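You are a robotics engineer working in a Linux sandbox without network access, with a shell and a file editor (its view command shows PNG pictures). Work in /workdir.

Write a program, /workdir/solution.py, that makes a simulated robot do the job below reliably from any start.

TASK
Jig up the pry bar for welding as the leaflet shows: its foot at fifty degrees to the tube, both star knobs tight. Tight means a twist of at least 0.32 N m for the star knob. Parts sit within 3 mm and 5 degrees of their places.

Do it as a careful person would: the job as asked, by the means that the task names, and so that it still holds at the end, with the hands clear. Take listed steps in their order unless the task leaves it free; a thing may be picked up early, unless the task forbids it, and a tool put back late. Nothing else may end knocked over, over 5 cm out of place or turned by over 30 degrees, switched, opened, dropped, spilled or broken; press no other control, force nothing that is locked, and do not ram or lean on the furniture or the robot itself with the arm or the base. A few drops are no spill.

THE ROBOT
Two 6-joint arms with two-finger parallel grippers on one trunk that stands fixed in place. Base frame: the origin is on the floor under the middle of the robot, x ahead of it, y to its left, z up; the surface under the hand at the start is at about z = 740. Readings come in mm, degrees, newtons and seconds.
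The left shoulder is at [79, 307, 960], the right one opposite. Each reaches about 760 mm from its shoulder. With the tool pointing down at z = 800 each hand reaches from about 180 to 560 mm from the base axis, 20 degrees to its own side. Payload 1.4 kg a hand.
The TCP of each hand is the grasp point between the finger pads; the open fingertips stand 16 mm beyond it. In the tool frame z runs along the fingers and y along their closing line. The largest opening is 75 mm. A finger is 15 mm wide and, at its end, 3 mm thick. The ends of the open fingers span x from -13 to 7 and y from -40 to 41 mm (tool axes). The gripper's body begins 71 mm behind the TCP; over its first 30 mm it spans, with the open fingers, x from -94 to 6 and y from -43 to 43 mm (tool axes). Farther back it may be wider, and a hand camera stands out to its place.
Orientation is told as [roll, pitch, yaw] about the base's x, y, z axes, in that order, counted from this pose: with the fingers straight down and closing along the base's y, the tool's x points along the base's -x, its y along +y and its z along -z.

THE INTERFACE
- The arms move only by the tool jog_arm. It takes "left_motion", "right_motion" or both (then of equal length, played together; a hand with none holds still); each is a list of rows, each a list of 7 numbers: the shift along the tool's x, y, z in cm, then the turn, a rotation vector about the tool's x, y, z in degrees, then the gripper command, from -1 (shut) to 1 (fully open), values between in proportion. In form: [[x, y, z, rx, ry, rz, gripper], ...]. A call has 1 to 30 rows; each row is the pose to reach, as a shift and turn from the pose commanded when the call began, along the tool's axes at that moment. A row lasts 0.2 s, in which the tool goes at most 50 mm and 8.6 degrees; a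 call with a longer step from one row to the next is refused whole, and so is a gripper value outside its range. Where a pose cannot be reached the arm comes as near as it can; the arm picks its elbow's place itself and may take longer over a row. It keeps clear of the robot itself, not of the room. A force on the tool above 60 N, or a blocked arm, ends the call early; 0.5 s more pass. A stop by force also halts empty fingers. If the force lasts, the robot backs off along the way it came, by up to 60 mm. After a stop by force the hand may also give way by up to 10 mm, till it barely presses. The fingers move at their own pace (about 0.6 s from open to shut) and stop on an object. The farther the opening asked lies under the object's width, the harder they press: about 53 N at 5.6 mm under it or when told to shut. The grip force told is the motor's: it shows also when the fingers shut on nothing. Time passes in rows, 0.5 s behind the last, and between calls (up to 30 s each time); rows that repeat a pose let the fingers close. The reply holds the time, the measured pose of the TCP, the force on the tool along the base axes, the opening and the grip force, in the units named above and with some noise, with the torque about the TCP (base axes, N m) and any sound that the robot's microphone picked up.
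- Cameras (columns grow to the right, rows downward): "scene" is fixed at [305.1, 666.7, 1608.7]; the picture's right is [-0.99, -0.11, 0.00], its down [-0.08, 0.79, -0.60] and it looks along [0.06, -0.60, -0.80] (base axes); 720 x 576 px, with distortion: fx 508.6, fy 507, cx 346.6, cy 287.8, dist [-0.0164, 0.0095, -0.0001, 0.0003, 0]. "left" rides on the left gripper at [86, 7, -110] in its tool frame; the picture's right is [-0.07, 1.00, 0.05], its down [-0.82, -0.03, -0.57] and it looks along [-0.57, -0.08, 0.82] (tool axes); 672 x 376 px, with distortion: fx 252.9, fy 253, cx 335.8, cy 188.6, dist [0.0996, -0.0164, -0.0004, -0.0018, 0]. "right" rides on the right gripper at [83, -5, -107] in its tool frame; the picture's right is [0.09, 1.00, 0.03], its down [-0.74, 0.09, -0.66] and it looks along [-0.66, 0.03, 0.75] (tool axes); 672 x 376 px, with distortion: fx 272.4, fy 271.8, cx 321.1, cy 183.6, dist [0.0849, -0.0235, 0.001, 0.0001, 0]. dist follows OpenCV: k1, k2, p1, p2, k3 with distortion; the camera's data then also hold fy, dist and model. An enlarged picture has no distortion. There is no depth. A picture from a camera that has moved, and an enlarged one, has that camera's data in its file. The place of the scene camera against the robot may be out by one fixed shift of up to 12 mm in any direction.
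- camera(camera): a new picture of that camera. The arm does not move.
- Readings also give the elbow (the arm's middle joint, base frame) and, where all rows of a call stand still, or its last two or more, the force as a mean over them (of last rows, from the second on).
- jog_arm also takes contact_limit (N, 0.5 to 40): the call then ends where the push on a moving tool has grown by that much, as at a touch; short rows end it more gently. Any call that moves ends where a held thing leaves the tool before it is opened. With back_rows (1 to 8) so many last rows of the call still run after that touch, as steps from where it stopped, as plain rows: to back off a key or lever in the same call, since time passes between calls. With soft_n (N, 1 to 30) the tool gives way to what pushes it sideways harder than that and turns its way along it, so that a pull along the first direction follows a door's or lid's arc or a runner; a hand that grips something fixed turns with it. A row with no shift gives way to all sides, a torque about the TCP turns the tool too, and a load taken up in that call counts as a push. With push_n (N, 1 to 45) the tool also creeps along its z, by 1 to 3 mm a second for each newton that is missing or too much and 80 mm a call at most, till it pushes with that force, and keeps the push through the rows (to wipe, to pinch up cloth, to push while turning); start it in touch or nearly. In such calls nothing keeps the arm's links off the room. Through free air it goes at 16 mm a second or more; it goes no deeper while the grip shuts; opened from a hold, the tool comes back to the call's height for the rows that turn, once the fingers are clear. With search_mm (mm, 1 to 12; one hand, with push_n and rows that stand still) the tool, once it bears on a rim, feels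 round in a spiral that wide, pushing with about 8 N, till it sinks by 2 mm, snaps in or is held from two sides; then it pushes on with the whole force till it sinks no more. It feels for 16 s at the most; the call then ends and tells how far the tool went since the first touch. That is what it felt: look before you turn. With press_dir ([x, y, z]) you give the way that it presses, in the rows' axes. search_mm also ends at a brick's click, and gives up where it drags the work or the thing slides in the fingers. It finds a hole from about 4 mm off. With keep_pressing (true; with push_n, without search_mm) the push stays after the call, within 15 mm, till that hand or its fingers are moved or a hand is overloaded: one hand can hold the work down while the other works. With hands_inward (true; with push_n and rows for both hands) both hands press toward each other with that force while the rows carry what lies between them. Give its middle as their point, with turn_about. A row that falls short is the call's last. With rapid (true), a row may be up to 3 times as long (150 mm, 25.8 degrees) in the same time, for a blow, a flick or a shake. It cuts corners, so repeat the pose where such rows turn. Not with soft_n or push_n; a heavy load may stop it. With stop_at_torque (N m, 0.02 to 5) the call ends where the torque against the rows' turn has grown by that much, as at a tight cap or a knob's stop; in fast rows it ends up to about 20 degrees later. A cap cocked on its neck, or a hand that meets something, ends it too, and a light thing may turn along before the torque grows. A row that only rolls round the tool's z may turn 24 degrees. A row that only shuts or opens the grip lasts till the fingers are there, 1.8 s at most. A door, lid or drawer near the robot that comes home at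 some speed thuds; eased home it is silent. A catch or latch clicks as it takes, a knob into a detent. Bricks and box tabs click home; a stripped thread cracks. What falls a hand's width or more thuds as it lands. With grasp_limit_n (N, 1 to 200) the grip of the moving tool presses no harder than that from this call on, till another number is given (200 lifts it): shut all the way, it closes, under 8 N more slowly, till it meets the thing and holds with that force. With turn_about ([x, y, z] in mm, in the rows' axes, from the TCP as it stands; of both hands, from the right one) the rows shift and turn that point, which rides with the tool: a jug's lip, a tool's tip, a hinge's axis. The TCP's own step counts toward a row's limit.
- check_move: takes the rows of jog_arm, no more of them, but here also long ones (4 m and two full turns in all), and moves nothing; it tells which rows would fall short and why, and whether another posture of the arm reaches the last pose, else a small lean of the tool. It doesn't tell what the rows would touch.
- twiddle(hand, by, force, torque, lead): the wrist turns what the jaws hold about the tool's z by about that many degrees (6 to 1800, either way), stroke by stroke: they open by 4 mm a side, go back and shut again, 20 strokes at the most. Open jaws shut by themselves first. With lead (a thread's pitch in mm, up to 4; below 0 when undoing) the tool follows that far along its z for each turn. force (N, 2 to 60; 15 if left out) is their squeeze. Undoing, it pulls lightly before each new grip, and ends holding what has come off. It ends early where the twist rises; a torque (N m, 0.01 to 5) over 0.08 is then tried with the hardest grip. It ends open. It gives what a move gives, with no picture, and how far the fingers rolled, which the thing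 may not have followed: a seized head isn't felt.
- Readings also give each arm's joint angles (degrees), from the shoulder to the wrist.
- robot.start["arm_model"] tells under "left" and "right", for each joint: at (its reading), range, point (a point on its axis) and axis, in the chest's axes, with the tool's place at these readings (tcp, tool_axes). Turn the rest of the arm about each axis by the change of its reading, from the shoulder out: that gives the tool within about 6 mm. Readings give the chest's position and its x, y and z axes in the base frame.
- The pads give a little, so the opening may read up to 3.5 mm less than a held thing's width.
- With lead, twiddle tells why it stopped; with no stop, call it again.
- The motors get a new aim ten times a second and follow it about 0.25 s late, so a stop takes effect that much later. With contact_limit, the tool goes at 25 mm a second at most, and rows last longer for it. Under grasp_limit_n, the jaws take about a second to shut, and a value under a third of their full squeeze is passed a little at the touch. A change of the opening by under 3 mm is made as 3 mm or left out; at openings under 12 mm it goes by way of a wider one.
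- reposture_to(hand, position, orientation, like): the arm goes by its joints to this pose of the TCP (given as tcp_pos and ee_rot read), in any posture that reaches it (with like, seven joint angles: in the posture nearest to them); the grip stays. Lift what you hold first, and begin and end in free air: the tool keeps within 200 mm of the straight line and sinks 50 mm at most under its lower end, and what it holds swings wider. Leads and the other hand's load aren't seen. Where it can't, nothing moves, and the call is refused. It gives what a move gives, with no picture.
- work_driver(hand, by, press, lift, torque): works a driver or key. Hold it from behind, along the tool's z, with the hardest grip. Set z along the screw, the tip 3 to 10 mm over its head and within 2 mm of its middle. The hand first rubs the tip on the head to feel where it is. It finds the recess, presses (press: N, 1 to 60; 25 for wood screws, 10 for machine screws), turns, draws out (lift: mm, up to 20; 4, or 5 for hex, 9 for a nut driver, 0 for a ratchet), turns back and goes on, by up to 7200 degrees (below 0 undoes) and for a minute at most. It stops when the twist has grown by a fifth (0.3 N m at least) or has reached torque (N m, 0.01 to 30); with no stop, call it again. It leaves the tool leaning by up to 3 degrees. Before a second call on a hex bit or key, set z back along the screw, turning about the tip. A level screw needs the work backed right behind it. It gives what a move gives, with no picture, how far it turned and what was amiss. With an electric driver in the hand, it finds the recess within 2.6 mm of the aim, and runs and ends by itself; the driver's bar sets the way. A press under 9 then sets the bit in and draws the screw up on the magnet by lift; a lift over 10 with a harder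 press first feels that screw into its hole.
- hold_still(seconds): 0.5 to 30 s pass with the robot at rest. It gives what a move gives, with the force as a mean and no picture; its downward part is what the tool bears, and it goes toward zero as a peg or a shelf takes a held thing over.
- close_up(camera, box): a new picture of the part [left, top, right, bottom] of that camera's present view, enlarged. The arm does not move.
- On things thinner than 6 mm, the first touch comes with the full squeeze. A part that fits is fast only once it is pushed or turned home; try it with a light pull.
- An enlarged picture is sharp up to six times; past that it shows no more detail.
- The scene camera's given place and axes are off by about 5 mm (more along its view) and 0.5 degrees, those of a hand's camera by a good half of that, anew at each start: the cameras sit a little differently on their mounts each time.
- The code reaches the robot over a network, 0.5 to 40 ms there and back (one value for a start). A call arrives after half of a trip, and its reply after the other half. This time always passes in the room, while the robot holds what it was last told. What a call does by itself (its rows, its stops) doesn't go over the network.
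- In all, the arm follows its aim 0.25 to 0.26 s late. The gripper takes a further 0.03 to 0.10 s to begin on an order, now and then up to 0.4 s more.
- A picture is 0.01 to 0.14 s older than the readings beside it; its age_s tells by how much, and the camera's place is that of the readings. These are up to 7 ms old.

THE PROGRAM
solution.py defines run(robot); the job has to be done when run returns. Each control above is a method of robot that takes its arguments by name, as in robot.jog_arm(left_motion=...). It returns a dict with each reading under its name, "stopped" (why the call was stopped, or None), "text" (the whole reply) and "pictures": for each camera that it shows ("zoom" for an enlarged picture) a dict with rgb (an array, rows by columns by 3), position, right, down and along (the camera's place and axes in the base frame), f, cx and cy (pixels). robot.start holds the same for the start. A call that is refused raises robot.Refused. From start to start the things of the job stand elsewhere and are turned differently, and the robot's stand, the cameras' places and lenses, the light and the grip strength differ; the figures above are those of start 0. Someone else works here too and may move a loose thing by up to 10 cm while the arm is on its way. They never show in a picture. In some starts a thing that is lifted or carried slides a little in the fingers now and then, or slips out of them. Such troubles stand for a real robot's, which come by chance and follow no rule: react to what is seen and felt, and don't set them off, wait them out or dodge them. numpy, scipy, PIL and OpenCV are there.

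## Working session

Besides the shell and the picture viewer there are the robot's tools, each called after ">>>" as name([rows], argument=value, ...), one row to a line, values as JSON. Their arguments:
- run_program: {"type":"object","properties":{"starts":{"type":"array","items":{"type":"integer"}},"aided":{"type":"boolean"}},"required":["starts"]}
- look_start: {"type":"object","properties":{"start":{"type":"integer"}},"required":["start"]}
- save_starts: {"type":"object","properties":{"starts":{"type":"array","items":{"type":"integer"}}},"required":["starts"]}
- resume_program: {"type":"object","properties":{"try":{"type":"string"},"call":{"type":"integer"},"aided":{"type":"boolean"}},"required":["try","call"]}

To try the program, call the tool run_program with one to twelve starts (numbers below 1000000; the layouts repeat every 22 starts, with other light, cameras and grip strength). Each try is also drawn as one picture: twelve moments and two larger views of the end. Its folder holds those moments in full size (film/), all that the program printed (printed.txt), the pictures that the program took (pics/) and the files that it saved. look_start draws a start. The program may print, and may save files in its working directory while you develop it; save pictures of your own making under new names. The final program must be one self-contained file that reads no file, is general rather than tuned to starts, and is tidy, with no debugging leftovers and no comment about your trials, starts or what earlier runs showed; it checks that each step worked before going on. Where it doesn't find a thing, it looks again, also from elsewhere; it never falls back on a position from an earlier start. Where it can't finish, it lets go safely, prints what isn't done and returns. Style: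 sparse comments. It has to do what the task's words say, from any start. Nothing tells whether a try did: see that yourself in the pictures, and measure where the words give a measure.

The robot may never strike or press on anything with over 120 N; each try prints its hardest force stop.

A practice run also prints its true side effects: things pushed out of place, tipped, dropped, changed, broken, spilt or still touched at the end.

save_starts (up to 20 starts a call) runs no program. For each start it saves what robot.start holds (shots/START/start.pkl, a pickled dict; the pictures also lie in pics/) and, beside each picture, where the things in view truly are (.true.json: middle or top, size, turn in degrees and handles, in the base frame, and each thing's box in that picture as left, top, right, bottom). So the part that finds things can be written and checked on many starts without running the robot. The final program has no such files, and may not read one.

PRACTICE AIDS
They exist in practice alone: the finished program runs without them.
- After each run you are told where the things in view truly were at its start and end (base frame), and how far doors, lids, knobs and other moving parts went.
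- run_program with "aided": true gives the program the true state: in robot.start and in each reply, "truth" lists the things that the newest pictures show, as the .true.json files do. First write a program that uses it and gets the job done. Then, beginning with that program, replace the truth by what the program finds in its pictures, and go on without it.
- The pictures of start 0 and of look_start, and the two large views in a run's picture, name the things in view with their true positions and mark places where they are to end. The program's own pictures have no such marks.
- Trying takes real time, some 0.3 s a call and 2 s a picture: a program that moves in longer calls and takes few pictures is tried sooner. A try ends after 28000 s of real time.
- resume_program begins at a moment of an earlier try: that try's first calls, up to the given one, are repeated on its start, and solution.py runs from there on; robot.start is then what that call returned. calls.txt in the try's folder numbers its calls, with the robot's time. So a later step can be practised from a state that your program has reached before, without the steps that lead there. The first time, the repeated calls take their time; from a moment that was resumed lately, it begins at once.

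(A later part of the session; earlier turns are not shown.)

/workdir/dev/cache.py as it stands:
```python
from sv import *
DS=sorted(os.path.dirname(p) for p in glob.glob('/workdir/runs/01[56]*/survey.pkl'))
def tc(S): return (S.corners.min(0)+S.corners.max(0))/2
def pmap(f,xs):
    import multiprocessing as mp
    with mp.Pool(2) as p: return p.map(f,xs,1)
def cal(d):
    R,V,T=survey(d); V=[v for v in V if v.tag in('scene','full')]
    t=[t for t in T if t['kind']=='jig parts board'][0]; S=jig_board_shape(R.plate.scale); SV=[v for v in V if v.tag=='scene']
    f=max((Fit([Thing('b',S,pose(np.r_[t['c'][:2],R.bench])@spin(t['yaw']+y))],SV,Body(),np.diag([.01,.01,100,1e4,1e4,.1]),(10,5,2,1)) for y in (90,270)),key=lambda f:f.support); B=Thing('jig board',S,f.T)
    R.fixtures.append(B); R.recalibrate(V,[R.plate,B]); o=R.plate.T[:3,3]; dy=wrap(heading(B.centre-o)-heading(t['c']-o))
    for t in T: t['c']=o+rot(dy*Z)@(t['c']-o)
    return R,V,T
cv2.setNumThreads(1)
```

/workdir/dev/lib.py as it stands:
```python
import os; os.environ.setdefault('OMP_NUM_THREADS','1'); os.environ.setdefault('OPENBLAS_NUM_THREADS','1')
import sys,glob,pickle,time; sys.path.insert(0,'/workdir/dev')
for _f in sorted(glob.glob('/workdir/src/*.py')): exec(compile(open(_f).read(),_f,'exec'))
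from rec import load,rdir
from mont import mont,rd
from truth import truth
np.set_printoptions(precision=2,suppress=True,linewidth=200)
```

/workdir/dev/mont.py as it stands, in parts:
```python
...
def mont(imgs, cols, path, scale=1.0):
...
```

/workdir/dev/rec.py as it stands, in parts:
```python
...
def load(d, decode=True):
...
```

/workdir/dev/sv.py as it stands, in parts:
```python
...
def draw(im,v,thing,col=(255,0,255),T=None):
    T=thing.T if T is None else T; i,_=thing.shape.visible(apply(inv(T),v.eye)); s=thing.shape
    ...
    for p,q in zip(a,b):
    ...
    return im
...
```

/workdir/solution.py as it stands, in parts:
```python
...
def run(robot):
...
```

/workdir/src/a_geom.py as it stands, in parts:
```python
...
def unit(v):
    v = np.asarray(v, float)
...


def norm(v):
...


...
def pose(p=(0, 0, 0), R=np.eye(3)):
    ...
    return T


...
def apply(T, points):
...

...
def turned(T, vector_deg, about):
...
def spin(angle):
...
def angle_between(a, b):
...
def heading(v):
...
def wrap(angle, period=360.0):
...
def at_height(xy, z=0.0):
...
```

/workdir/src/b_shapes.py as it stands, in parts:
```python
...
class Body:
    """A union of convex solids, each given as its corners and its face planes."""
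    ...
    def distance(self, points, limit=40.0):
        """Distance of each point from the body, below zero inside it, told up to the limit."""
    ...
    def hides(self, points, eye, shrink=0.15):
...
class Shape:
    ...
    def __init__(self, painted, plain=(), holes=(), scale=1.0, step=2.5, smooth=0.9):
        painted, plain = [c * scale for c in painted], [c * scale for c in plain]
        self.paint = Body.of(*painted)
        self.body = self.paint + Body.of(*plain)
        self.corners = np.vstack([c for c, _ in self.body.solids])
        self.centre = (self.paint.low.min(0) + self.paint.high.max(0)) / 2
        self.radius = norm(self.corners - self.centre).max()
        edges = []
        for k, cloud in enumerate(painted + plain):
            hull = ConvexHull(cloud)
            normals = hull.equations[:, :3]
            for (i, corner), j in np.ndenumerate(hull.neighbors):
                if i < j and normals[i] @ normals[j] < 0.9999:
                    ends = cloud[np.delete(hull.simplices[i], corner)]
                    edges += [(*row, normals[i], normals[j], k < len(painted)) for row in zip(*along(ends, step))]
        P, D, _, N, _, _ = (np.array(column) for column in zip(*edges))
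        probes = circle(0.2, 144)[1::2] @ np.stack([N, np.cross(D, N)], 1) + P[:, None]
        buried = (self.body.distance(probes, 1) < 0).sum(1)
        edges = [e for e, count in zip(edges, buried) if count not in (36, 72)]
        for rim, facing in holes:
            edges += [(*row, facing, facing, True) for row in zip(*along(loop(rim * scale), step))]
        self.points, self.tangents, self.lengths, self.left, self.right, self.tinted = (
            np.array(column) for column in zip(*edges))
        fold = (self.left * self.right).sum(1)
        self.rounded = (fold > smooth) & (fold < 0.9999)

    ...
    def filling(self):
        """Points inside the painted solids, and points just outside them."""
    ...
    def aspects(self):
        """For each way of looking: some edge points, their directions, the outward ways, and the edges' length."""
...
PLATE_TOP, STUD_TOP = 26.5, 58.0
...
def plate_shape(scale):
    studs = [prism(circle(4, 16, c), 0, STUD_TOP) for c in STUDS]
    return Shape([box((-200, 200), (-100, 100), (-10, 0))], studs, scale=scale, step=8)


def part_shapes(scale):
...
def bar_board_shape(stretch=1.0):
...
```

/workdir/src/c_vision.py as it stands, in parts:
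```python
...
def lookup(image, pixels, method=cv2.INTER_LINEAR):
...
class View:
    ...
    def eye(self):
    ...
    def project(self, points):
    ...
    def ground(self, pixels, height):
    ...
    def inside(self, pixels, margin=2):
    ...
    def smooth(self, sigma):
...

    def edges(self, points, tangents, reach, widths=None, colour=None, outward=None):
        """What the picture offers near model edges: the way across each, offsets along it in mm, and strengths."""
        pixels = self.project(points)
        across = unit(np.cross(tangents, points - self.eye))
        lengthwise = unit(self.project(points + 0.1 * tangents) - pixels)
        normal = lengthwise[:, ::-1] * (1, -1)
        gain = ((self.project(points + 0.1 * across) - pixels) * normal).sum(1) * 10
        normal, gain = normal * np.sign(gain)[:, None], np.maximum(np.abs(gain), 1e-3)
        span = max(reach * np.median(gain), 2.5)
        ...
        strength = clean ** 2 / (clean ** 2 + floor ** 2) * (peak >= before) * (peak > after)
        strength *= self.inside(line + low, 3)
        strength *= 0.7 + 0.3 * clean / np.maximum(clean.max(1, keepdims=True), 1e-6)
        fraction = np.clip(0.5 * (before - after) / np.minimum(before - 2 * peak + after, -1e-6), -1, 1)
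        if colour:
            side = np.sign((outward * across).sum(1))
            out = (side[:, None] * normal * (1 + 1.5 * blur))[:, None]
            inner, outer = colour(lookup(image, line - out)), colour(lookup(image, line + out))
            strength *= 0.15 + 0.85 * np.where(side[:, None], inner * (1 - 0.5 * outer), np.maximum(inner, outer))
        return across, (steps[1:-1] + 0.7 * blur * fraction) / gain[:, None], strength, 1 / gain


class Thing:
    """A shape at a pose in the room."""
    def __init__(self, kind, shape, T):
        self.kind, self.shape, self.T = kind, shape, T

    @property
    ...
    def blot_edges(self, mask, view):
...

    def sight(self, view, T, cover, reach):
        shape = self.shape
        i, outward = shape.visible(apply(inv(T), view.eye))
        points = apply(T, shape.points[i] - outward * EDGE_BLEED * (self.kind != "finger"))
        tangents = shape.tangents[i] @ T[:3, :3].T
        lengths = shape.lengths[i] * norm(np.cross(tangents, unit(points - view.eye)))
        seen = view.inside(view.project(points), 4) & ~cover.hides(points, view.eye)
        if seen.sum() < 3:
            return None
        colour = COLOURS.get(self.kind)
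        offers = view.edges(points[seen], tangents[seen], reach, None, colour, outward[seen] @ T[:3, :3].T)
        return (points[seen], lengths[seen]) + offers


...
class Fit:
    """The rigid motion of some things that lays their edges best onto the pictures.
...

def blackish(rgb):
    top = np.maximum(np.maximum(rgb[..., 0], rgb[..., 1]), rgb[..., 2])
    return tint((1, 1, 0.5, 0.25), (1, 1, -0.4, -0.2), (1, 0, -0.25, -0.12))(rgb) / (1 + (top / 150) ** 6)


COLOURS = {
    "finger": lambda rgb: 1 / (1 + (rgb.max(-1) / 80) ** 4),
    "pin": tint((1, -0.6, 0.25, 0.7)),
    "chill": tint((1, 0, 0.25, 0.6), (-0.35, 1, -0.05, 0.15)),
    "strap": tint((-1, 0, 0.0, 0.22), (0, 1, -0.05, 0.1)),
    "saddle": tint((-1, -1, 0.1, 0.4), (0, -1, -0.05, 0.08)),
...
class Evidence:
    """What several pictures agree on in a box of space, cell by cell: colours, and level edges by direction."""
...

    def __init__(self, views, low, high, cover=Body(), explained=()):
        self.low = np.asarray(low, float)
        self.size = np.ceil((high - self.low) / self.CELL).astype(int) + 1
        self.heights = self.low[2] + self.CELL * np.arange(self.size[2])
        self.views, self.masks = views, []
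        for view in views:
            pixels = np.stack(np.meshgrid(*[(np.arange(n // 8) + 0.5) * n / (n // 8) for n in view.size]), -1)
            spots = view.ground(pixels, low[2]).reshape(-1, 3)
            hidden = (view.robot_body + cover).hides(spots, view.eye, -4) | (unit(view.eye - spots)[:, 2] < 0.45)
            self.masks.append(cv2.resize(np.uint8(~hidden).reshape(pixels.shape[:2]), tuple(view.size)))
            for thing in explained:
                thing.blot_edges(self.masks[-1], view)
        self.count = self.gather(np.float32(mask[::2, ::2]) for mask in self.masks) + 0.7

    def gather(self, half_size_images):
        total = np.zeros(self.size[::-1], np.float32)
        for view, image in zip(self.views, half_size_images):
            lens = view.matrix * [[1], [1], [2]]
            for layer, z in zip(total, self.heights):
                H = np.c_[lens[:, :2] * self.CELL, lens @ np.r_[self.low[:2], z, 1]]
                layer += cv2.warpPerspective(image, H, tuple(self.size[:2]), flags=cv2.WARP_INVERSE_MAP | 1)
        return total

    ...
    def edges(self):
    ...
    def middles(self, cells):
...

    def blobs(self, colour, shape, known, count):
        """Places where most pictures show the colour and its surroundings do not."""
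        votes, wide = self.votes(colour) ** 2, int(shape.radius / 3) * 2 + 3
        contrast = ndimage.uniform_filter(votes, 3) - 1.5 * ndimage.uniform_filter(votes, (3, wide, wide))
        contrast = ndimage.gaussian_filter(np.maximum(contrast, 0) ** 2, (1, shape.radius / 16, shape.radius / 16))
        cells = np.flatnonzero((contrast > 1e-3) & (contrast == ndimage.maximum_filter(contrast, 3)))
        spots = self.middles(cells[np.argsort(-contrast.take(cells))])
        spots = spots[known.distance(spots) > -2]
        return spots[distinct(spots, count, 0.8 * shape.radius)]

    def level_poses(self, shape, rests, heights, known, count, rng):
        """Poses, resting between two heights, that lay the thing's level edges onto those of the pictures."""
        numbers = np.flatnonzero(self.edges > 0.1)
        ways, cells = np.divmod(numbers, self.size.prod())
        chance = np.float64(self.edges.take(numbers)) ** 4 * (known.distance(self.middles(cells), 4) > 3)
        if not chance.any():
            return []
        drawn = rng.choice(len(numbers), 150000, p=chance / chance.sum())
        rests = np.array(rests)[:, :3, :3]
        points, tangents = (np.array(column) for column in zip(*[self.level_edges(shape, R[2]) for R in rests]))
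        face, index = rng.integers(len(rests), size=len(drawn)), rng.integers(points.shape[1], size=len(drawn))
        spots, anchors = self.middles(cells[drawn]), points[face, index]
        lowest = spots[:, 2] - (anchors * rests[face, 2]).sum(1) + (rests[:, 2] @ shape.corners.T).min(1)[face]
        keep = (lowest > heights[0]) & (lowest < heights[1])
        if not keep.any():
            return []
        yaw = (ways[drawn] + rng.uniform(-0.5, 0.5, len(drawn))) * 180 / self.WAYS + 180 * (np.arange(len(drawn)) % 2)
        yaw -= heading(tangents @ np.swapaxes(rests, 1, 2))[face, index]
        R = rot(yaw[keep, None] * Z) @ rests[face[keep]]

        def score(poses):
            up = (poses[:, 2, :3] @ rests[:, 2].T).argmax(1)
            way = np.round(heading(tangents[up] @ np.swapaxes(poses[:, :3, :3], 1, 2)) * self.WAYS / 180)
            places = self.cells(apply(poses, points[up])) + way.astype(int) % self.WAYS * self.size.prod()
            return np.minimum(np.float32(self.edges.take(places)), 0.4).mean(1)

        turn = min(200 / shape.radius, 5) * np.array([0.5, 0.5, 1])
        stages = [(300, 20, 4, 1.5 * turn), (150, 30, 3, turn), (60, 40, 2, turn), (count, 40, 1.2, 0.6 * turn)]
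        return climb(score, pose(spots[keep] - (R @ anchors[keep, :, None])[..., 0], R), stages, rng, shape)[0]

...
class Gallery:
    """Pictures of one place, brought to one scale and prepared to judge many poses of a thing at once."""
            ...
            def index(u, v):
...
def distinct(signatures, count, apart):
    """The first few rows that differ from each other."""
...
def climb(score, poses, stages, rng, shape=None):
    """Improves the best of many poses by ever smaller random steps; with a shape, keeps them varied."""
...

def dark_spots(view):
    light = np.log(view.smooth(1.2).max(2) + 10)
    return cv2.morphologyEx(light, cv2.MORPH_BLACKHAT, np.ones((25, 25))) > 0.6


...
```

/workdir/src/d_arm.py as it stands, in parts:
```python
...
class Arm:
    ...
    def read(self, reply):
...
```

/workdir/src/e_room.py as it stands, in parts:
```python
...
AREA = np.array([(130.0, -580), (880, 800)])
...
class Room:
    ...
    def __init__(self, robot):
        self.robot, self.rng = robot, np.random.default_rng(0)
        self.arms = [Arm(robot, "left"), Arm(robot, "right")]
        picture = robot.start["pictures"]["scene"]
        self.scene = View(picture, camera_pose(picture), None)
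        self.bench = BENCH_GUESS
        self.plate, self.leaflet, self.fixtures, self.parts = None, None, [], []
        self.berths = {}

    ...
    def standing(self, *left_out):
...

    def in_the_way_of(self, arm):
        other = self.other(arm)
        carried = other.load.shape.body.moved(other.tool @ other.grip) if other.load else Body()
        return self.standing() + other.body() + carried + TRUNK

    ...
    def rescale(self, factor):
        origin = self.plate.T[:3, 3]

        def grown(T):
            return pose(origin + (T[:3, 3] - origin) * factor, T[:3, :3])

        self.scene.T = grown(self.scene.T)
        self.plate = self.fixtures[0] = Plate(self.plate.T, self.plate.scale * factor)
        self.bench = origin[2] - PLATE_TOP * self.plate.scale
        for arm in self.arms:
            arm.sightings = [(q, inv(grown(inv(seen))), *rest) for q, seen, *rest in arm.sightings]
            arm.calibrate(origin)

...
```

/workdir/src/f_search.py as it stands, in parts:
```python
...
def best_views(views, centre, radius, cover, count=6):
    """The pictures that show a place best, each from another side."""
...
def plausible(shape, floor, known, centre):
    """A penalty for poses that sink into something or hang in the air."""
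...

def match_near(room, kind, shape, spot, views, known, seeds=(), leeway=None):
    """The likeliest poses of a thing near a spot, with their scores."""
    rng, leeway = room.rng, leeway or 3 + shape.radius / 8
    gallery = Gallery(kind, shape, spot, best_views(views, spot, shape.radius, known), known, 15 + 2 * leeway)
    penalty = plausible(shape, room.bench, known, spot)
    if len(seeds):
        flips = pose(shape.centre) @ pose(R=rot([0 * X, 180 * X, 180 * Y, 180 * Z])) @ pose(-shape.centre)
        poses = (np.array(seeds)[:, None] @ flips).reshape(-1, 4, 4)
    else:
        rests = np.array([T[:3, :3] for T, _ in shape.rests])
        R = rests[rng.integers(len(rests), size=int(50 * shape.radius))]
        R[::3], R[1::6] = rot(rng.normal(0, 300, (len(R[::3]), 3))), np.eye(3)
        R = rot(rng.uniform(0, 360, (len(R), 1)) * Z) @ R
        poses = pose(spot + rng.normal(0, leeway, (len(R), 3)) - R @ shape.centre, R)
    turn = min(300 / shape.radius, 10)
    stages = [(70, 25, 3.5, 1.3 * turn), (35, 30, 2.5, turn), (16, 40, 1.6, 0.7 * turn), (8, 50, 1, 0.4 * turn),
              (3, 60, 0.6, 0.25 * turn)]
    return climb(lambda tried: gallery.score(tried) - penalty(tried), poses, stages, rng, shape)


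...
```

```bash
cd /workdir/dev && cat > feat.py <<'E'
import pickle,numpy as np; np.set_printoptions(precision=2,suppress=True,linewidth=200)
F=pickle.load(open('/tmp/feat.pkl','rb'))
for k in dict.fromkeys(f[1] for f in F):
    a=np.array([f[4:] for f in F if f[1]==k and f[2]]); b=np.array([f[4:] for f in F if f[1]==k and f[3]>25 and f[4]>.1]).reshape(-1,a.shape[1])
    print(k,len(a),len(b)); print('  true',*[np.percentile(a[:,j],[0,5,50]) for j in range(a.shape[1])])
    if len(b): print('  false',*[np.percentile(b[:,j],[50,95,100]) for j in range(a.shape[1])])
E
python feat.py
```

```text
block 22 99
  true [0.34 0.39 0.68] [0.51 0.55 0.81] [2.61 3.29 3.66] [0.29 0.29 0.75] [-0.51 -0.11  0.54]
  false [0.22 0.52 0.57] [0.31 0.45 0.51] [3.98 5.65 6.17] [0.24 0.51 0.69] [40. 40. 40.]
strap 42 34
  true [0.44 0.49 0.71] [0.46 0.52 0.77] [2.47 3.52 5.11] [0.55 0.69 0.84] [-8.17 -0.95  1.2 ]
  false [0.28 0.5  0.56] [0.28 0.54 0.6 ] [4.44 5.92 6.43] [0.32 0.76 0.8 ] [-2.52 16.85 27.43]
saddle 44 111
  true [0.44 0.5  0.63] [0.45 0.61 0.79] [1.57 3.52 4.66] [0.63 0.7  0.84] [-0.2   0.09  0.99]
  false [0.18 0.35 0.44] [0.23 0.41 0.57] [2.3  4.94 5.41] [0.8  0.99 1.  ] [40. 40. 40.]
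pin 61 62
  true [0.3  0.41 0.6 ] [0.54 0.55 0.78] [2.57 3.88 5.03] [0.17 0.35 0.87] [-1.08  1.08 15.39]
  false [0.15 0.33 0.55] [0.3  0.5  0.75] [2.07 3.98 5.3 ] [0.44 0.78 0.99] [40. 40. 40.]
tube 26 208
  true [0.4  0.43 0.59] [0.51 0.58 0.76] [3.53 3.59 5.1 ] [0. 0. 0.] [-2.31  0.45 40.  ]
  false [0.4  0.54 0.7 ] [0.54 0.83 0.87] [1.63 5.45 6.24] [0. 0. 0.] [-4.66 40.   40.  ]
knob 57 115
  true [0.27 0.33 0.47] [0.67 0.71 0.8 ] [1.77 2.14 4.24] [0.67 0.74 0.8 ] [-3.51  7.43 40.  ]
  false [0.2  0.35 0.58] [0.28 0.49 0.66] [1.83 5.39 5.93] [0.72 0.98 0.99] [40. 40. 40.]
chill 16 150
  true [0.34 0.38 0.68] [0.62 0.63 0.79] [2.37 2.61 3.68] [0.43 0.45 0.72] [-4.55 -1.44  0.86]
  false [0.19 0.35 0.5 ] [0.3  0.54 0.82] [2.29 4.22 5.48] [0.59 0.89 0.94] [40. 40. 40.]
sleeve 23 190
  true [0.25 0.3  0.37] [0.57 0.59 0.72] [3.15 3.15 4.87] [0. 0. 0.] [-3.02 -2.07 20.83]
  false [0.21 0.37 0.5 ] [0.46 0.72 0.79] [1.61 3.8  6.06] [0. 0. 0.] [-4.52 40.   40.  ]
foot 5 241
  true [0.35 0.36 0.46] [0.76 0.76 0.77] [1.49 1.79 3.57] [0. 0. 0.] [-5.3  -4.59 40.  ]
  false [0.38 0.49 0.63] [0.44 0.72 0.83] [1.09 2.64 4.22] [0. 0. 0.] [-4.72  5.38 40.  ]
```

```bash
cd /workdir && python - <<'E'
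s=open('src/c_vision.py').read()
s=s.replace('''            strength *= 0.15 + 0.85 * np.where(side[:, None], inner * (1 - 0.5 * outer), np.maximum(inner, outer))
''','''            suits = 0.2 + np.where(side[:, None], inner * (1 - 0.5 * outer), np.maximum(inner, outer))
            usual = np.percentile((suits * (strength > 0.3)).max(1)[tinted], 40) if tinted.any() else 0
            strength[tinted] *= np.minimum(suits[tinted] / max(usual, 0.2), 1)
''').replace("colour=None, outward=None):","colour=None, outward=None, tinted=None):")
s=s.replace('''        colour = COLOURS.get(self.kind)
        offers = view.edges(points[seen], tangents[seen], reach, None, colour, outward[seen] @ T[:3, :3].T)
''','''        offers = view.edges(points[seen], tangents[seen], reach, None, COLOURS.get(self.kind),
                            outward[seen] @ T[:3, :3].T, shape.tinted[i[seen]])
''')
a=s.index('    def __init__(self, views, low, high, cover'); b=s.index('    def gather(')
s=s[:a]+'''    def __init__(self, views, low, high, cover):
        self.low = np.asarray(low, float)
        self.size = np.ceil((high - self.low) / self.CELL).astype(int) + 1
        self.heights = self.low[2] + self.CELL * np.arange(self.size[2])
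        self.views, self.masks, self.taken = views, [], np.zeros(self.size[::-1], bool)
        for view in views:
            pixels = np.stack(np.meshgrid(*[(np.arange(n // 8) + 0.5) * n / (n // 8) for n in view.size]), -1)
            spots = view.ground(pixels, low[2]).reshape(-1, 3)
            hidden = (view.robot_body + cover).hides(spots, view.eye, -4) | (unit(view.eye - spots)[:, 2] < 0.45)
            self.masks.append(cv2.resize(np.uint8(~hidden).reshape(pixels.shape[:2]), tuple(view.size)))
        self.count = self.gather(np.float32(mask[::2, ::2]) for mask in self.masks) + 0.7
        self.unexplained = [mask.copy() for mask in self.masks]

    def explain(self, thing):
        """Leaves a known thing's space and edges out of further searches."""
        body = thing.body
        ranges = [np.arange(a - 4, b + 8, self.CELL) for a, b in zip(body.low.min(0), body.high.max(0))]
        cells = self.cells(np.stack(np.meshgrid(*ranges), -1)).ravel()
        self.taken.put(cells[body.distance(self.middles(cells), 3) < 2], True)
        for view, mask in zip(self.views, self.unexplained):
            thing.blot_edges(mask, view)
        vars(self).pop("edges", None)

'''+s[b:]
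a=s.index('    def blobs('); b=s.index('        drawn = rng.choice(len(numbers)')
s=s[:a]+'''    def blobs(self, colour, radius, wanted, count):
        """Places where most pictures show the colour and its surroundings do not."""
        votes, wide = self.votes(colour) ** 2, int(radius / 3) * 2 + 3
        contrast = ndimage.uniform_filter(votes * ~self.taken, 3) - 1.3 * ndimage.uniform_filter(votes, (3, wide, wide))
        contrast = ndimage.gaussian_filter(np.maximum(contrast, 0) ** 2, (1, radius / 16, radius / 16))
        cells = np.flatnonzero((contrast > 2e-4) & (contrast == ndimage.maximum_filter(contrast, 3)))
        spots = self.middles(cells[np.argsort(-contrast.take(cells))])
        spots = spots[wanted(spots)]
        return spots[distinct(spots, count, 0.7 * radius)]

    def level_poses(self, shape, rests, heights, wanted, count, rng):
        """Poses, resting between two heights, that lay the thing's level edges onto those of the pictures."""
        numbers = np.flatnonzero((self.edges > 0.1) & ~self.taken)
        ways, cells = np.divmod(numbers, self.size.prod())
        chance = np.float64(self.edges.take(numbers)) ** 3 * wanted(self.middles(cells))
        if not chance.any():
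            return []
'''+s[b:]
s=s.replace('''            return np.minimum(np.float32(self.edges.take(places)), 0.4).mean(1)
''','''            sunk = self.taken.take(self.cells(apply(poses, shape.filling[0][:20]))).mean(1)
            return np.minimum(np.float32(self.edges.take(places)), 0.4).mean(1) - np.maximum(sunk - 0.15, 0)
''')
s=s.replace('''def dark_spots(view):
    light = np.log(view.smooth(1.2).max(2) + 10)
    return cv2.morphologyEx(light, cv2.MORPH_BLACKHAT, np.ones((25, 25))) > 0.6
''','''def dark_spots(view):
    return darkness(view.smooth(1.2), 25) > 0.6
''').replace('''def blackish(rgb):''','''def darkness(image, span):
    """How much darker each pixel is than its surroundings."""
    light = np.log(functools.reduce(np.maximum, cv2.split(image)) + np.float32(10))
    return cv2.morphologyEx(light, cv2.MORPH_BLACKHAT, np.ones((span, span)))


def hollow(image):
    return np.clip(2 * darkness(image, 17) - 0.6, 0, 1)


def dusky(image):
    return np.clip(4 * darkness(image, 45) - 0.4, 0, 1)


def blackish(rgb):''')
open('src/c_vision.py','w').write(s)
s=open('src/b_shapes.py').read()
s=s.replace("(-100, 100), (-10, 0))]","(-100, 100), (-PLATE_TOP, 0))]")
s=s.replace("        edges = []\n","        self.mouths = [rim.mean(0) * scale for rim, _ in holes]\n        edges = []\n")
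open('src/b_shapes.py','w').write(s)
s=open('src/f_search.py').read()
a=s.index('def match_near')
s=s[:a]+'''def resting_poses(room, shape, spot, leeway, count):
    """Random poses near a spot, most of them lying flat on whatever is there."""
    rng = room.rng
    rests, tilts = (np.array(column) for column in zip(*shape.rests))
    R = rests[rng.choice(len(rests), count, p=tilts / tilts.sum()), :3, :3]
    R[::4], R[1::4] = rot(rng.normal(0, 300, (len(R[::4]), 3))), np.eye(3)
    R[::3] = rot(rng.normal(0, 10, (len(R[::3]), 3))) @ R[::3]
    R = rot(rng.uniform(0, 360, (count, 1)) * Z) @ R
    poses = pose(spot + rng.normal(0, leeway, (count, 3)) - R @ shape.centre, R)
    lowest = (poses[:, 2, :3] @ shape.corners.T).min(1) + poses[:, 2, 3]
    poses[1::2, 2, 3] += room.top_at(spot) - lowest[1::2]
    return poses


def match(room, kind, shape, poses, views, known):
    """The best fit of a thing that can be reached from some rough poses; its merit tells how sure it is."""
    centres = apply(poses, [shape.centre])[:, 0]
    spot, turn = centres.mean(0), min(300 / shape.radius, 10)
    leeway = 15 + np.percentile(norm(centres - spot), 90)
    gallery = Gallery(kind, shape, spot, best_views(views, spot, shape.radius, known), known, leeway)
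    penalty = plausible(shape, room.bench, known, spot)
    stages = [(70, 25, 3.5, 1.3 * turn), (35, 30, 2.5, turn), (16, 40, 1.6, 0.7 * turn), (8, 50, 1, 0.4 * turn),
              (3, 60, 0.6, 0.25 * turn)]
    poses, scores = climb(lambda tried: gallery.score(tried) - penalty(tried), poses, stages, room.rng, shape)
    things = [Thing(kind, shape, T) for T in poses]
    for thing, score in zip(things, scores):
        if score > max(0.12, 0.85 * scores[0]):
            fit = Fit([thing], best_views(views, thing.centre, shape.radius, known), known, slack=1.0)
            sunk = (known.distance(apply(fit.T, shape.filling[0][:100])) < -1.5).mean()
            support = fit.found.sum() / (fit.expected.sum() + 0.6 * shape.aspects[3].mean())
            thing.T, thing.merit = fit.T, support + 0.4 * min(score, 0.5) - 2 * sunk
    return max(things, key=lambda thing: thing.merit)


class Search:
    """Looks for things in some pictures of a part of the bench."""

    SURE, LIKELY = 0.75, 0.6

    def __init__(self, room, views, area=AREA):
        self.room, self.views = room, views
        low, high = at_height(area[0], room.bench - 4), at_height(area[1], room.bench + 104)
        self.evidence = Evidence(views, low, high, room.leaflet.body)
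        for thing in room.things(room.leaflet):
            self.evidence.explain(thing)

    def within(self, reach):
        """A test for spots that lie over or near the things known so far."""
        known = self.room.standing(self.room.leaflet)
        return lambda spots: known.distance(at_height(spots[:, :2], self.room.bench + 5), reach + 1) < reach

    def proposals(self, kind, shape, wanted):
        """Sets of rough poses: at blobs of the thing's colour, at dark holes, and along level edges."""
        room, evidence = self.room, self.evidence
        if kind in COLOURS:
            for spot in evidence.blobs(COLOURS[kind], shape.radius, wanted, 6):
                yield resting_poses(room, shape, spot, 3 + shape.radius / 7, int(3 * shape.radius ** 2))
        if shape.mouths:
            for spot in evidence.blobs(hollow, 14, wanted, 8):
                R = rot(room.rng.normal(0, 8, (1500, 3))) @ rot(room.rng.uniform(0, 360, (1500, 1)) * Z)
                yield pose(spot + room.rng.normal(0, (1.5, 1.5, 4), (1500, 3)) - R @ shape.mouths[1], R)
        rests = [T for T, tilt in shape.rests if tilt > 12] + [np.eye(4)]
        flips = turned(np.eye(4), np.array([0 * X, 180 * X, 180 * Y, 180 * Z]), shape.centre)
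        for T in evidence.level_poses(shape, rests, room.bench + np.r_[-4, 45], wanted, 8, room.rng):
            yield T @ flips
        if kind not in COLOURS:
            for spot in evidence.blobs(dusky, min(shape.radius, 50), wanted, 4):
                yield resting_poses(room, shape, spot, 3 + shape.radius / 7, 15000)

    def part(self, kind, reach):
        """Finds one more part of a kind, no farther than the reach from the things known."""
        room, found = self.room, []
        for poses in self.proposals(kind, room.shapes[kind], self.within(reach)):
            found.append(match(room, kind, room.shapes[kind], poses, self.views, room.standing()))
            if found[-1].merit > self.SURE:
                break
        self.found = found
        return self.accept(found, self.LIKELY, room.parts)

    def board(self, shapes):
        """Finds a board, of one of these shapes, that lies flat on the bench."""
        room, found = self.room, []
        known, flat = room.standing(), np.diag([0.01, 0.01, 100, 1e4, 1e4, 0.1])
        for shape in shapes:
            seeds = self.evidence.level_poses(shape, [np.eye(4)], room.bench + np.r_[-6, 6], self.within(450), 3, room.rng)
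            for T, turn in itertools.product(seeds, (0, 180)):
                board = Thing("board", shape, pose(at_height(T[:2, 3], room.bench)) @ spin(heading(T[:3, 0]) + turn))
                views = best_views(self.views, board.centre, 120, known)
                fit = Fit([board], views, known, flat, (10, 5, 2), [3.0 * bool(view.arm) for view in views])
                board.T, board.merit = fit.T, fit.found.sum() / (fit.expected.sum() + 1000)
                found.append(board)
        return self.accept(found, 0.25, room.fixtures)

    def accept(self, found, least, among):
        best = max(found, key=lambda thing: thing.merit, default=None)
        if best is None or best.merit < least:
            return None
        among.append(best)
        self.evidence.explain(best)
        return best
'''
open('src/f_search.py','w').write(s)
s=open('src/c_vision.py').read()
s=s.replace("self.kind, self.shape, self.T = kind, shape, T\n","self.kind, self.shape, self.T, self.merit = kind, shape, T, 0.0\n")
open('src/c_vision.py','w').write(s)
s=open('src/e_room.py').read()
s=s.replace('''    def in_the_way_of''','''    def top_at(self, spot):
        """The height of the bench, board or plate under a spot."""
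        heights = self.bench + np.arange(0.5, 32)
        solid = sum((thing.body for thing in self.fixtures), Body()).distance(at_height(spot[:2]) + heights[:, None] * Z) < 0
        return self.bench + solid.sum()

    def in_the_way_of''').replace('''        self.bench = origin[2] - PLATE_TOP * self.plate.scale
''','''        self.bench = origin[2] - PLATE_TOP * self.plate.scale
        self.shapes = part_shapes(self.plate.scale)
''').replace("self.berths = {}","self.berths, self.shapes = {}, {}")
open('src/e_room.py','w').write(s)
E
cd dev && cat > t5.py <<'E'
from cache import *
N=dict(block=1,strap=2,saddle=2,pin=3,tube=1,knob=2,chill=1,foot=1,sleeve=1)
def go(d):
    R,V,T=cal(d); JB=R.fixtures.pop(); t0=time.time(); S=Search(R,V); out=[]; F=[]
    b=S.board([JB.shape]); out.append('JB %.0f %.0f %.2f'%(*gap(b.T,JB.T),b.merit) if b else 'NOJB')
    for k in ['tube','BB']+[k for k in N if k!='tube' for _ in range(N[k])]:
        if k=='BB':
            b=S.board([bar_board_shape(s) for s in (.95,1,1.06)]); t=[t for t in T if t['kind']=='bar parts board'][0]; out.append('BB %.0f %.0f %.2f'%(norm((b.centre-t['c'])[:2]),wrap(heading(b.T[:3,0])-t['yaw']),b.merit) if b else 'NOBB'); continue
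        c=S.part(k,350 if k=='tube' else 150); ts=[t for t in T if t['kind']==k]
        for f in S.found:
            e=[norm(apply(f.T,tc(f.shape))-t['c']) for t in ts]; j=np.argmin(e); f.e=e[j]; f.ok=e[j]<8 and abs(wrap(angle_between(f.T[:3,2],Z)-ts[j]['tilt'],180 if k=='sleeve' else 360))<12
            F.append((d[-2:],k,f.ok,e[j],f.merit))
        if not c: out.append('MISS %s'%k)
        elif not c.ok: out.append('BAD %s %.0f %.2f'%(k,c.e,c.merit))
    return d[-2:]+' '+' '.join(out)+' %.0fs'%(time.time()-t0),F
r=pmap(go,[d for d in DS if d[-2:] in sys.argv[1:]] or DS); print('\n'.join(a for a,_ in r)); F=sum((b for _,b in r),[]); pickle.dump(F,open('/tmp/feat.pkl','wb'))
E
time python t5.py; python feat.py | paste - - -
```

```text
44 JB 0 0 0.59 BB 3 90 0.44 19s
46 JB 0 0 0.53 BB 3 90 0.43 BAD pin 592 0.75 MISS sleeve 60s
47 JB 0 0 0.58 BB 19 90 0.43 23s
48 JB 0 0 0.58 BB 5 90 0.45 BAD pin 614 0.82 MISS chill BAD foot 299 0.63 MISS sleeve 40s
49 JB 0 0 0.52 BB 7 90 0.38 23s
50 JB 0 0 0.61 MISS tube BB 2 90 0.45 28s
51 JB 0 0 0.66 BB 333 -174 0.27 MISS foot 22s
52 JB 43 180 0.37 BB 2 90 0.49 BAD pin 521 0.81 MISS sleeve 33s
53 JB 0 0 0.53 NOBB 24s
55 JB 1 0 0.67 BB 12 90 0.46 21s
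54 JB 0 0 0.55 BB 18 90 0.37 MISS block BAD strap 12 0.76 BAD pin 490 0.72 MISS sleeve 46s
56 JB 0 0 0.59 NOBB MISS saddle 22s
57 JB 0 0 0.58 BB 7 -90 0.49 MISS strap MISS knob MISS foot 41s
58 JB 0 0 0.62 BB 4 90 0.44 BAD pin 554 0.79 BAD sleeve 372 0.62 33s
59 JB 0 0 0.58 BB 21 90 0.38 19s
60 JB 0 0 0.57 BB 16 90 0.35 17s
61 JB 0 0 0.59 BB 4 91 0.49 25s
62 JB 0 0 0.56 BB 3 90 0.42 BAD pin 569 0.69 MISS sleeve 36s
64 JB 0 0 0.57 BB 5 -90 0.46 21s
65 JB 0 0 0.54 BB 6 90 0.38 31s
67 JB 1 0 0.58 BB 10 90 0.49 31s
tube 21 47	  true [0.7  0.79 0.91]	  false [0.35 0.59 0.63]
block 22 46	  true [0.67 0.67 0.87]	  false [0.45 0.61 0.66]
strap 56 64	  true [-0.69  0.18  0.8 ]	  false [0.37 0.53 0.6 ]
saddle 52 31	  true [0.29 0.63 0.81]	  false [0.28 0.63 0.65]
pin 91 102	  true [0.   0.62 0.74]	  false [0.38 0.72 0.82]
knob 72 114	  true [0.44 0.64 0.73]	  false [0.34 0.48 0.54]
chill 24 44	  true [0.11 0.57 0.85]	  false [0.35 0.44 0.52]
foot 18 99	  true [0.76 0.78 0.85]	  false [0.36 0.51 0.63]
sleeve 15 96	  true [0.61 0.71 0.79]	  false [0.38 0.58 0.62]
real	5m31.606s
user	10m26.776s
sys	0m16.533s
```

```bash
cd /workdir && python - <<'E'
s=open('src/f_search.py').read()
s=s.replace('''            fit = Fit([thing], best_views(views, thing.centre, shape.radius, known), known, slack=1.0)
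            sunk = (known.distance(apply(fit.T, shape.filling[0][:100])) < -1.5).mean()
            support = fit.found.sum() / (fit.expected.sum() + 0.6 * shape.aspects[3].mean())
            thing.T, thing.merit = fit.T, support + 0.4 * min(score, 0.5) - 2 * sunk
''','''            near = best_views(views, thing.centre, shape.radius, known)
            fit = Fit([thing], near, known, slack=1.0)
            thing.T = fit.T
            sunk = (known.distance(apply(fit.T, shape.filling[0][:100])) < -2).mean()
            support = fit.found.sum() / (fit.expected.sum() + 0.6 * shape.aspects[3].mean())
            thing.merit = support + 0.4 * min(score, 0.5) - 2 * sunk - max(0.3 - thing.paint_share(near, known), 0)
''')
open('src/f_search.py','w').write(s)
s=open('src/c_vision.py').read()
s=s.replace('''    def sight(self, view, T, cover, reach):
        shape = self.shape
''','''    def paint_share(self, views, cover):
        """How much of what the pictures show in the thing's place has its colour."""
        if self.kind not in COLOURS:
            return 1.0
        points, shares = apply(self.T, self.shape.filling[0][:60]), [0.0]
        for view in views:
            pixels = view.project(points)
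            seen = view.inside(pixels) & ~(cover + view.robot_body).hides(points, view.eye)
            shares += list(COLOURS[self.kind](lookup(view.rgb, pixels))[seen])
        return np.mean(shares)

    def sight(self, view, T, cover, reach):
        shape = self.shape
''')
open('src/c_vision.py','w').write(s)
s=open('dev/t5.py').read()
s=s.replace('''        elif not c.ok: out.append('BAD %s %.0f %.2f'%(k,c.e,c.merit))
''','''        elif not c.ok: out.append('BAD %s %.0f %.2f'%(k,c.e,c.merit))
        if not c or not c.ok:
            t=max(ts,key=lambda t:min([norm(p.centre-t['c']) for p in R.parts if p.kind==k and p.ok]+[999])); sh=R.shapes[k]; kn=R.standing(c); m=match(R,k,sh,resting_poses(R,sh,t['c'],6,10000),V,kn); n=min(S.found,key=lambda f:norm(f.centre-t['c']))
            out.append('[at truth %.0f %.2f; nearest %.0f %.2f tilt %d]'%(norm(apply(m.T,tc(sh))-t['c']),m.merit,norm(n.centre-t['c']),n.merit,t['tilt']))
            ims=[crop(v,t['c'],sh.radius+25,[m]) for v in best_views(V,t['c'],sh.radius,kn)]; cv2.putText(ims[0],d[-2:]+k,(3,15),0,.5,(255,255,255),1); mont(ims,6,'/tmp/miss_%s_%s.png'%(d[-2:],k))
''').replace("r=pmap(","os.system('rm -f /tmp/miss_*'); r=pmap(")+"fs=sorted(glob.glob('/tmp/miss_*')); fs and mont([rd(f) for f in fs],1,'/tmp/a.png')\n"
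open('dev/t5.py','w').write(s)
open('dev/sv.py','a').write('''def crop(v,c,r,things=(),size=170):
    import copy
    m=v.project(c); k=size/(2*r*v.f/((c-v.eye)@v.T[:3,2]))
    im=cv2.warpAffine(v.rgb if k>.7 else cv2.GaussianBlur(v.rgb,(0,0),.4/k),np.array([[k,0,size/2-k*m[0]],[0,k,size/2-k*m[1]]]),(size,size),flags=cv2.INTER_CUBIC); w=copy.copy(v); w.f=v.f*k; w.middle=(v.middle-m)*k+size/2
    for t,col in zip(things,[(255,0,255),(0,255,255),(0,255,0)]*9): draw(im,w,t,col)
    return im
''')
E
cd dev; time python t5.py 48 50 51 54 56 57
```

```text
48 JB 0 0 0.58 BB 5 90 0.45 MISS foot [at truth 2 0.89; nearest 72 0.00 tilt 0] 39s
50 JB 0 0 0.61 BAD tube 432 0.61 [at truth 3 0.88; nearest 58 0.23 tilt 0] BB 2 90 0.46 34s
51 JB 0 0 0.66 BB 333 -174 0.27 MISS foot [at truth 2 0.88; nearest 87 0.33 tilt 0] 23s
54 JB 0 0 0.55 BB 18 90 0.37 MISS block [at truth 3 0.68; nearest 5 0.55 tilt 24] 42s
56 JB 0 0 0.59 NOBB MISS saddle [at truth 2 0.84; nearest 419 0.00 tilt 0] 22s
57 JB 0 0 0.58 BB 7 -90 0.49 MISS strap [at truth 2 0.77; nearest 14 0.56 tilt 90] 42s
real	2m8.480s
user	3m23.635s
sys	0m6.626s
```

View /tmp/a.png

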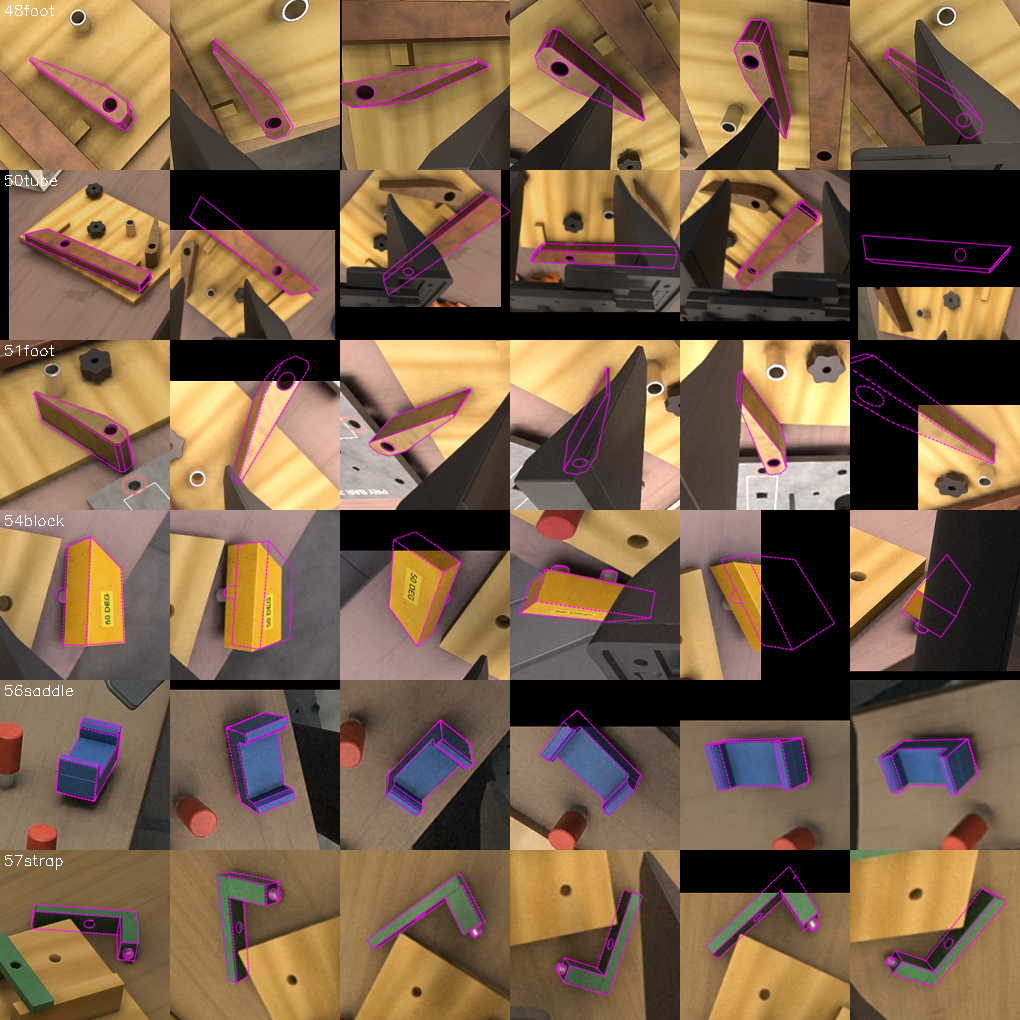

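```bash
cd /workdir/dev && cat > t6.py <<'E'
from cache import *
def hollow2(image): return np.clip(2 * darkness(image, 25) - 1.2, 0, 1)
def hollow3(image):
    light = np.log(functools.reduce(np.maximum, cv2.split(image)) + np.float32(10))
    bars=[np.ones((1,25),np.uint8),np.ones((25,1),np.uint8),np.eye(19,dtype=np.uint8),np.eye(19,dtype=np.uint8)[::-1].copy()]
    return np.clip(2*np.min([cv2.morphologyEx(light, cv2.MORPH_BLACKHAT,b) for b in bars],0)-.7,0,1)
def go(d):
    R,V,T=cal(d); S=Search(R,V); out=[]; H=[]
    for k in('tube','foot','sleeve'):
        t=[t for t in T if t['kind']==k][0]; sh=R.shapes[k]; m=match(R,k,sh,resting_poses(R,sh,t['c'],6,10000),V,R.standing()); h=apply(m.T,sh.mouths[:2]); H.append(h[h[:,2].argmax()])
    w=S.within(350)
    for f in(hollow,hollow2,hollow3):
        sp=S.evidence.blobs(f,14,lambda s:w(s)&(s[:,2]>R.bench+15)&(R.standing().distance(s)>8),60); out.append([int(np.argmax(np.r_[norm((sp-h)*(1,1,.5))<6,True])) for h in H])
    return d[-2:]+str(out)
print('\n'.join(pmap(go,DS)))
E
python t6.py; cat > prof.py <<'E'
from cache import *
import cProfile,pstats
R,V,T=cal(DS[3]); 
def f():
    S=Search(R,V); S.part('foot',350); S.part('pin',150)
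cProfile.run('f()','/tmp/p'); pstats.Stats('/tmp/p').sort_stats('cumtime').print_stats(22)
E
python prof.py | cut -c1-130 | sed -n 8,32p
```

```text
44[[1, 0, 6], [4, 0, 44], [1, 0, 8]]
46[[0, 1, 11], [0, 3, 22], [0, 1, 17]]
47[[5, 8, 15], [1, 9, 34], [5, 2, 10]]
48[[60, 9, 6], [8, 7, 25], [60, 6, 8]]
49[[0, 1, 9], [0, 1, 60], [0, 1, 18]]
50[[60, 9, 1], [60, 16, 17], [60, 0, 1]]
51[[0, 25, 60], [0, 38, 60], [0, 15, 35]]
52[[60, 0, 4], [60, 0, 3], [60, 0, 3]]
53[[0, 2, 4], [0, 2, 9], [3, 0, 9]]
55[[0, 10, 6], [0, 6, 23], [0, 1, 8]]
54[[0, 60, 4], [2, 60, 23], [0, 25, 2]]
56[[0, 5, 3], [0, 2, 31], [0, 4, 13]]
57[[0, 6, 60], [4, 6, 60], [1, 6, 37]]
58[[8, 1, 15], [31, 0, 38], [18, 0, 23]]
59[[0, 1, 5], [0, 6, 60], [0, 1, 26]]
60[[5, 0, 4], [16, 0, 19], [7, 0, 8]]
61[[0, 3, 22], [1, 3, 60], [0, 3, 18]]
62[[0, 30, 13], [1, 10, 53], [0, 8, 22]]
64[[3, 1, 4], [3, 2, 28], [3, 2, 18]]
65[[0, 9, 12], [0, 9, 15], [0, 5, 8]]
67[[0, 60, 3], [5, 60, 21], [0, 60, 8]]
   ncalls  tottime  percall  cumtime  percall filename:lineno(function)
        1    0.000    0.000    6.947    6.947 {built-in method builtins.exec}
        1    0.000    0.000    6.947    6.947 <string>:1(<module>)
        1    0.000    0.000    6.947    6.947 /workdir/dev/prof.py:4(f)
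        2    0.001    0.000    6.231    3.116 /workdir/src/f_search.py:105(part)
       23    0.003    0.000    3.273    0.142 /workdir/src/f_search.py:87(proposals)
       21    0.003    0.000    2.932    0.140 /workdir/src/f_search.py:48(match)
        1    0.131    0.131    2.141    2.141 /workdir/src/c_vision.py:340(level_poses)
       22    0.018    0.001    1.425    0.065 /workdir/src/c_vision.py:445(climb)
        1    0.662    0.662    1.419    1.419 /workdir/src/c_vision.py:302(edges)
        4    0.050    0.012    1.120    0.280 /workdir/src/c_vision.py:289(gather)
        3    0.011    0.004    1.091    0.364 /workdir/src/c_vision.py:330(blobs)
     2754    1.022    0.000    1.022    0.000 {warpPerspective}
      138    0.001    0.000    0.968    0.007 /workdir/src/f_search.py:57(<lambda>)
       46    0.253    0.005    0.953    0.021 /workdir/src/c_vision.py:167(__init__)
      138    0.491    0.004    0.881    0.006 /workdir/src/c_vision.py:410(score)
        3    0.002    0.001    0.852    0.284 /workdir/src/c_vision.py:298(votes)
        1    0.000    0.000    0.716    0.716 /workdir/src/f_search.py:75(__init__)
        1    0.003    0.003    0.673    0.673 /workdir/src/c_vision.py:266(__init__)
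     2910    0.321    0.000    0.640    0.000 /workdir/src/b_shapes.py:62(hides)
       21    0.043    0.002    0.554    0.026 /workdir/src/c_vision.py:383(__init__)
      381    0.019    0.000    0.547    0.001 /workdir/src/c_vision.py:127(sight)
```

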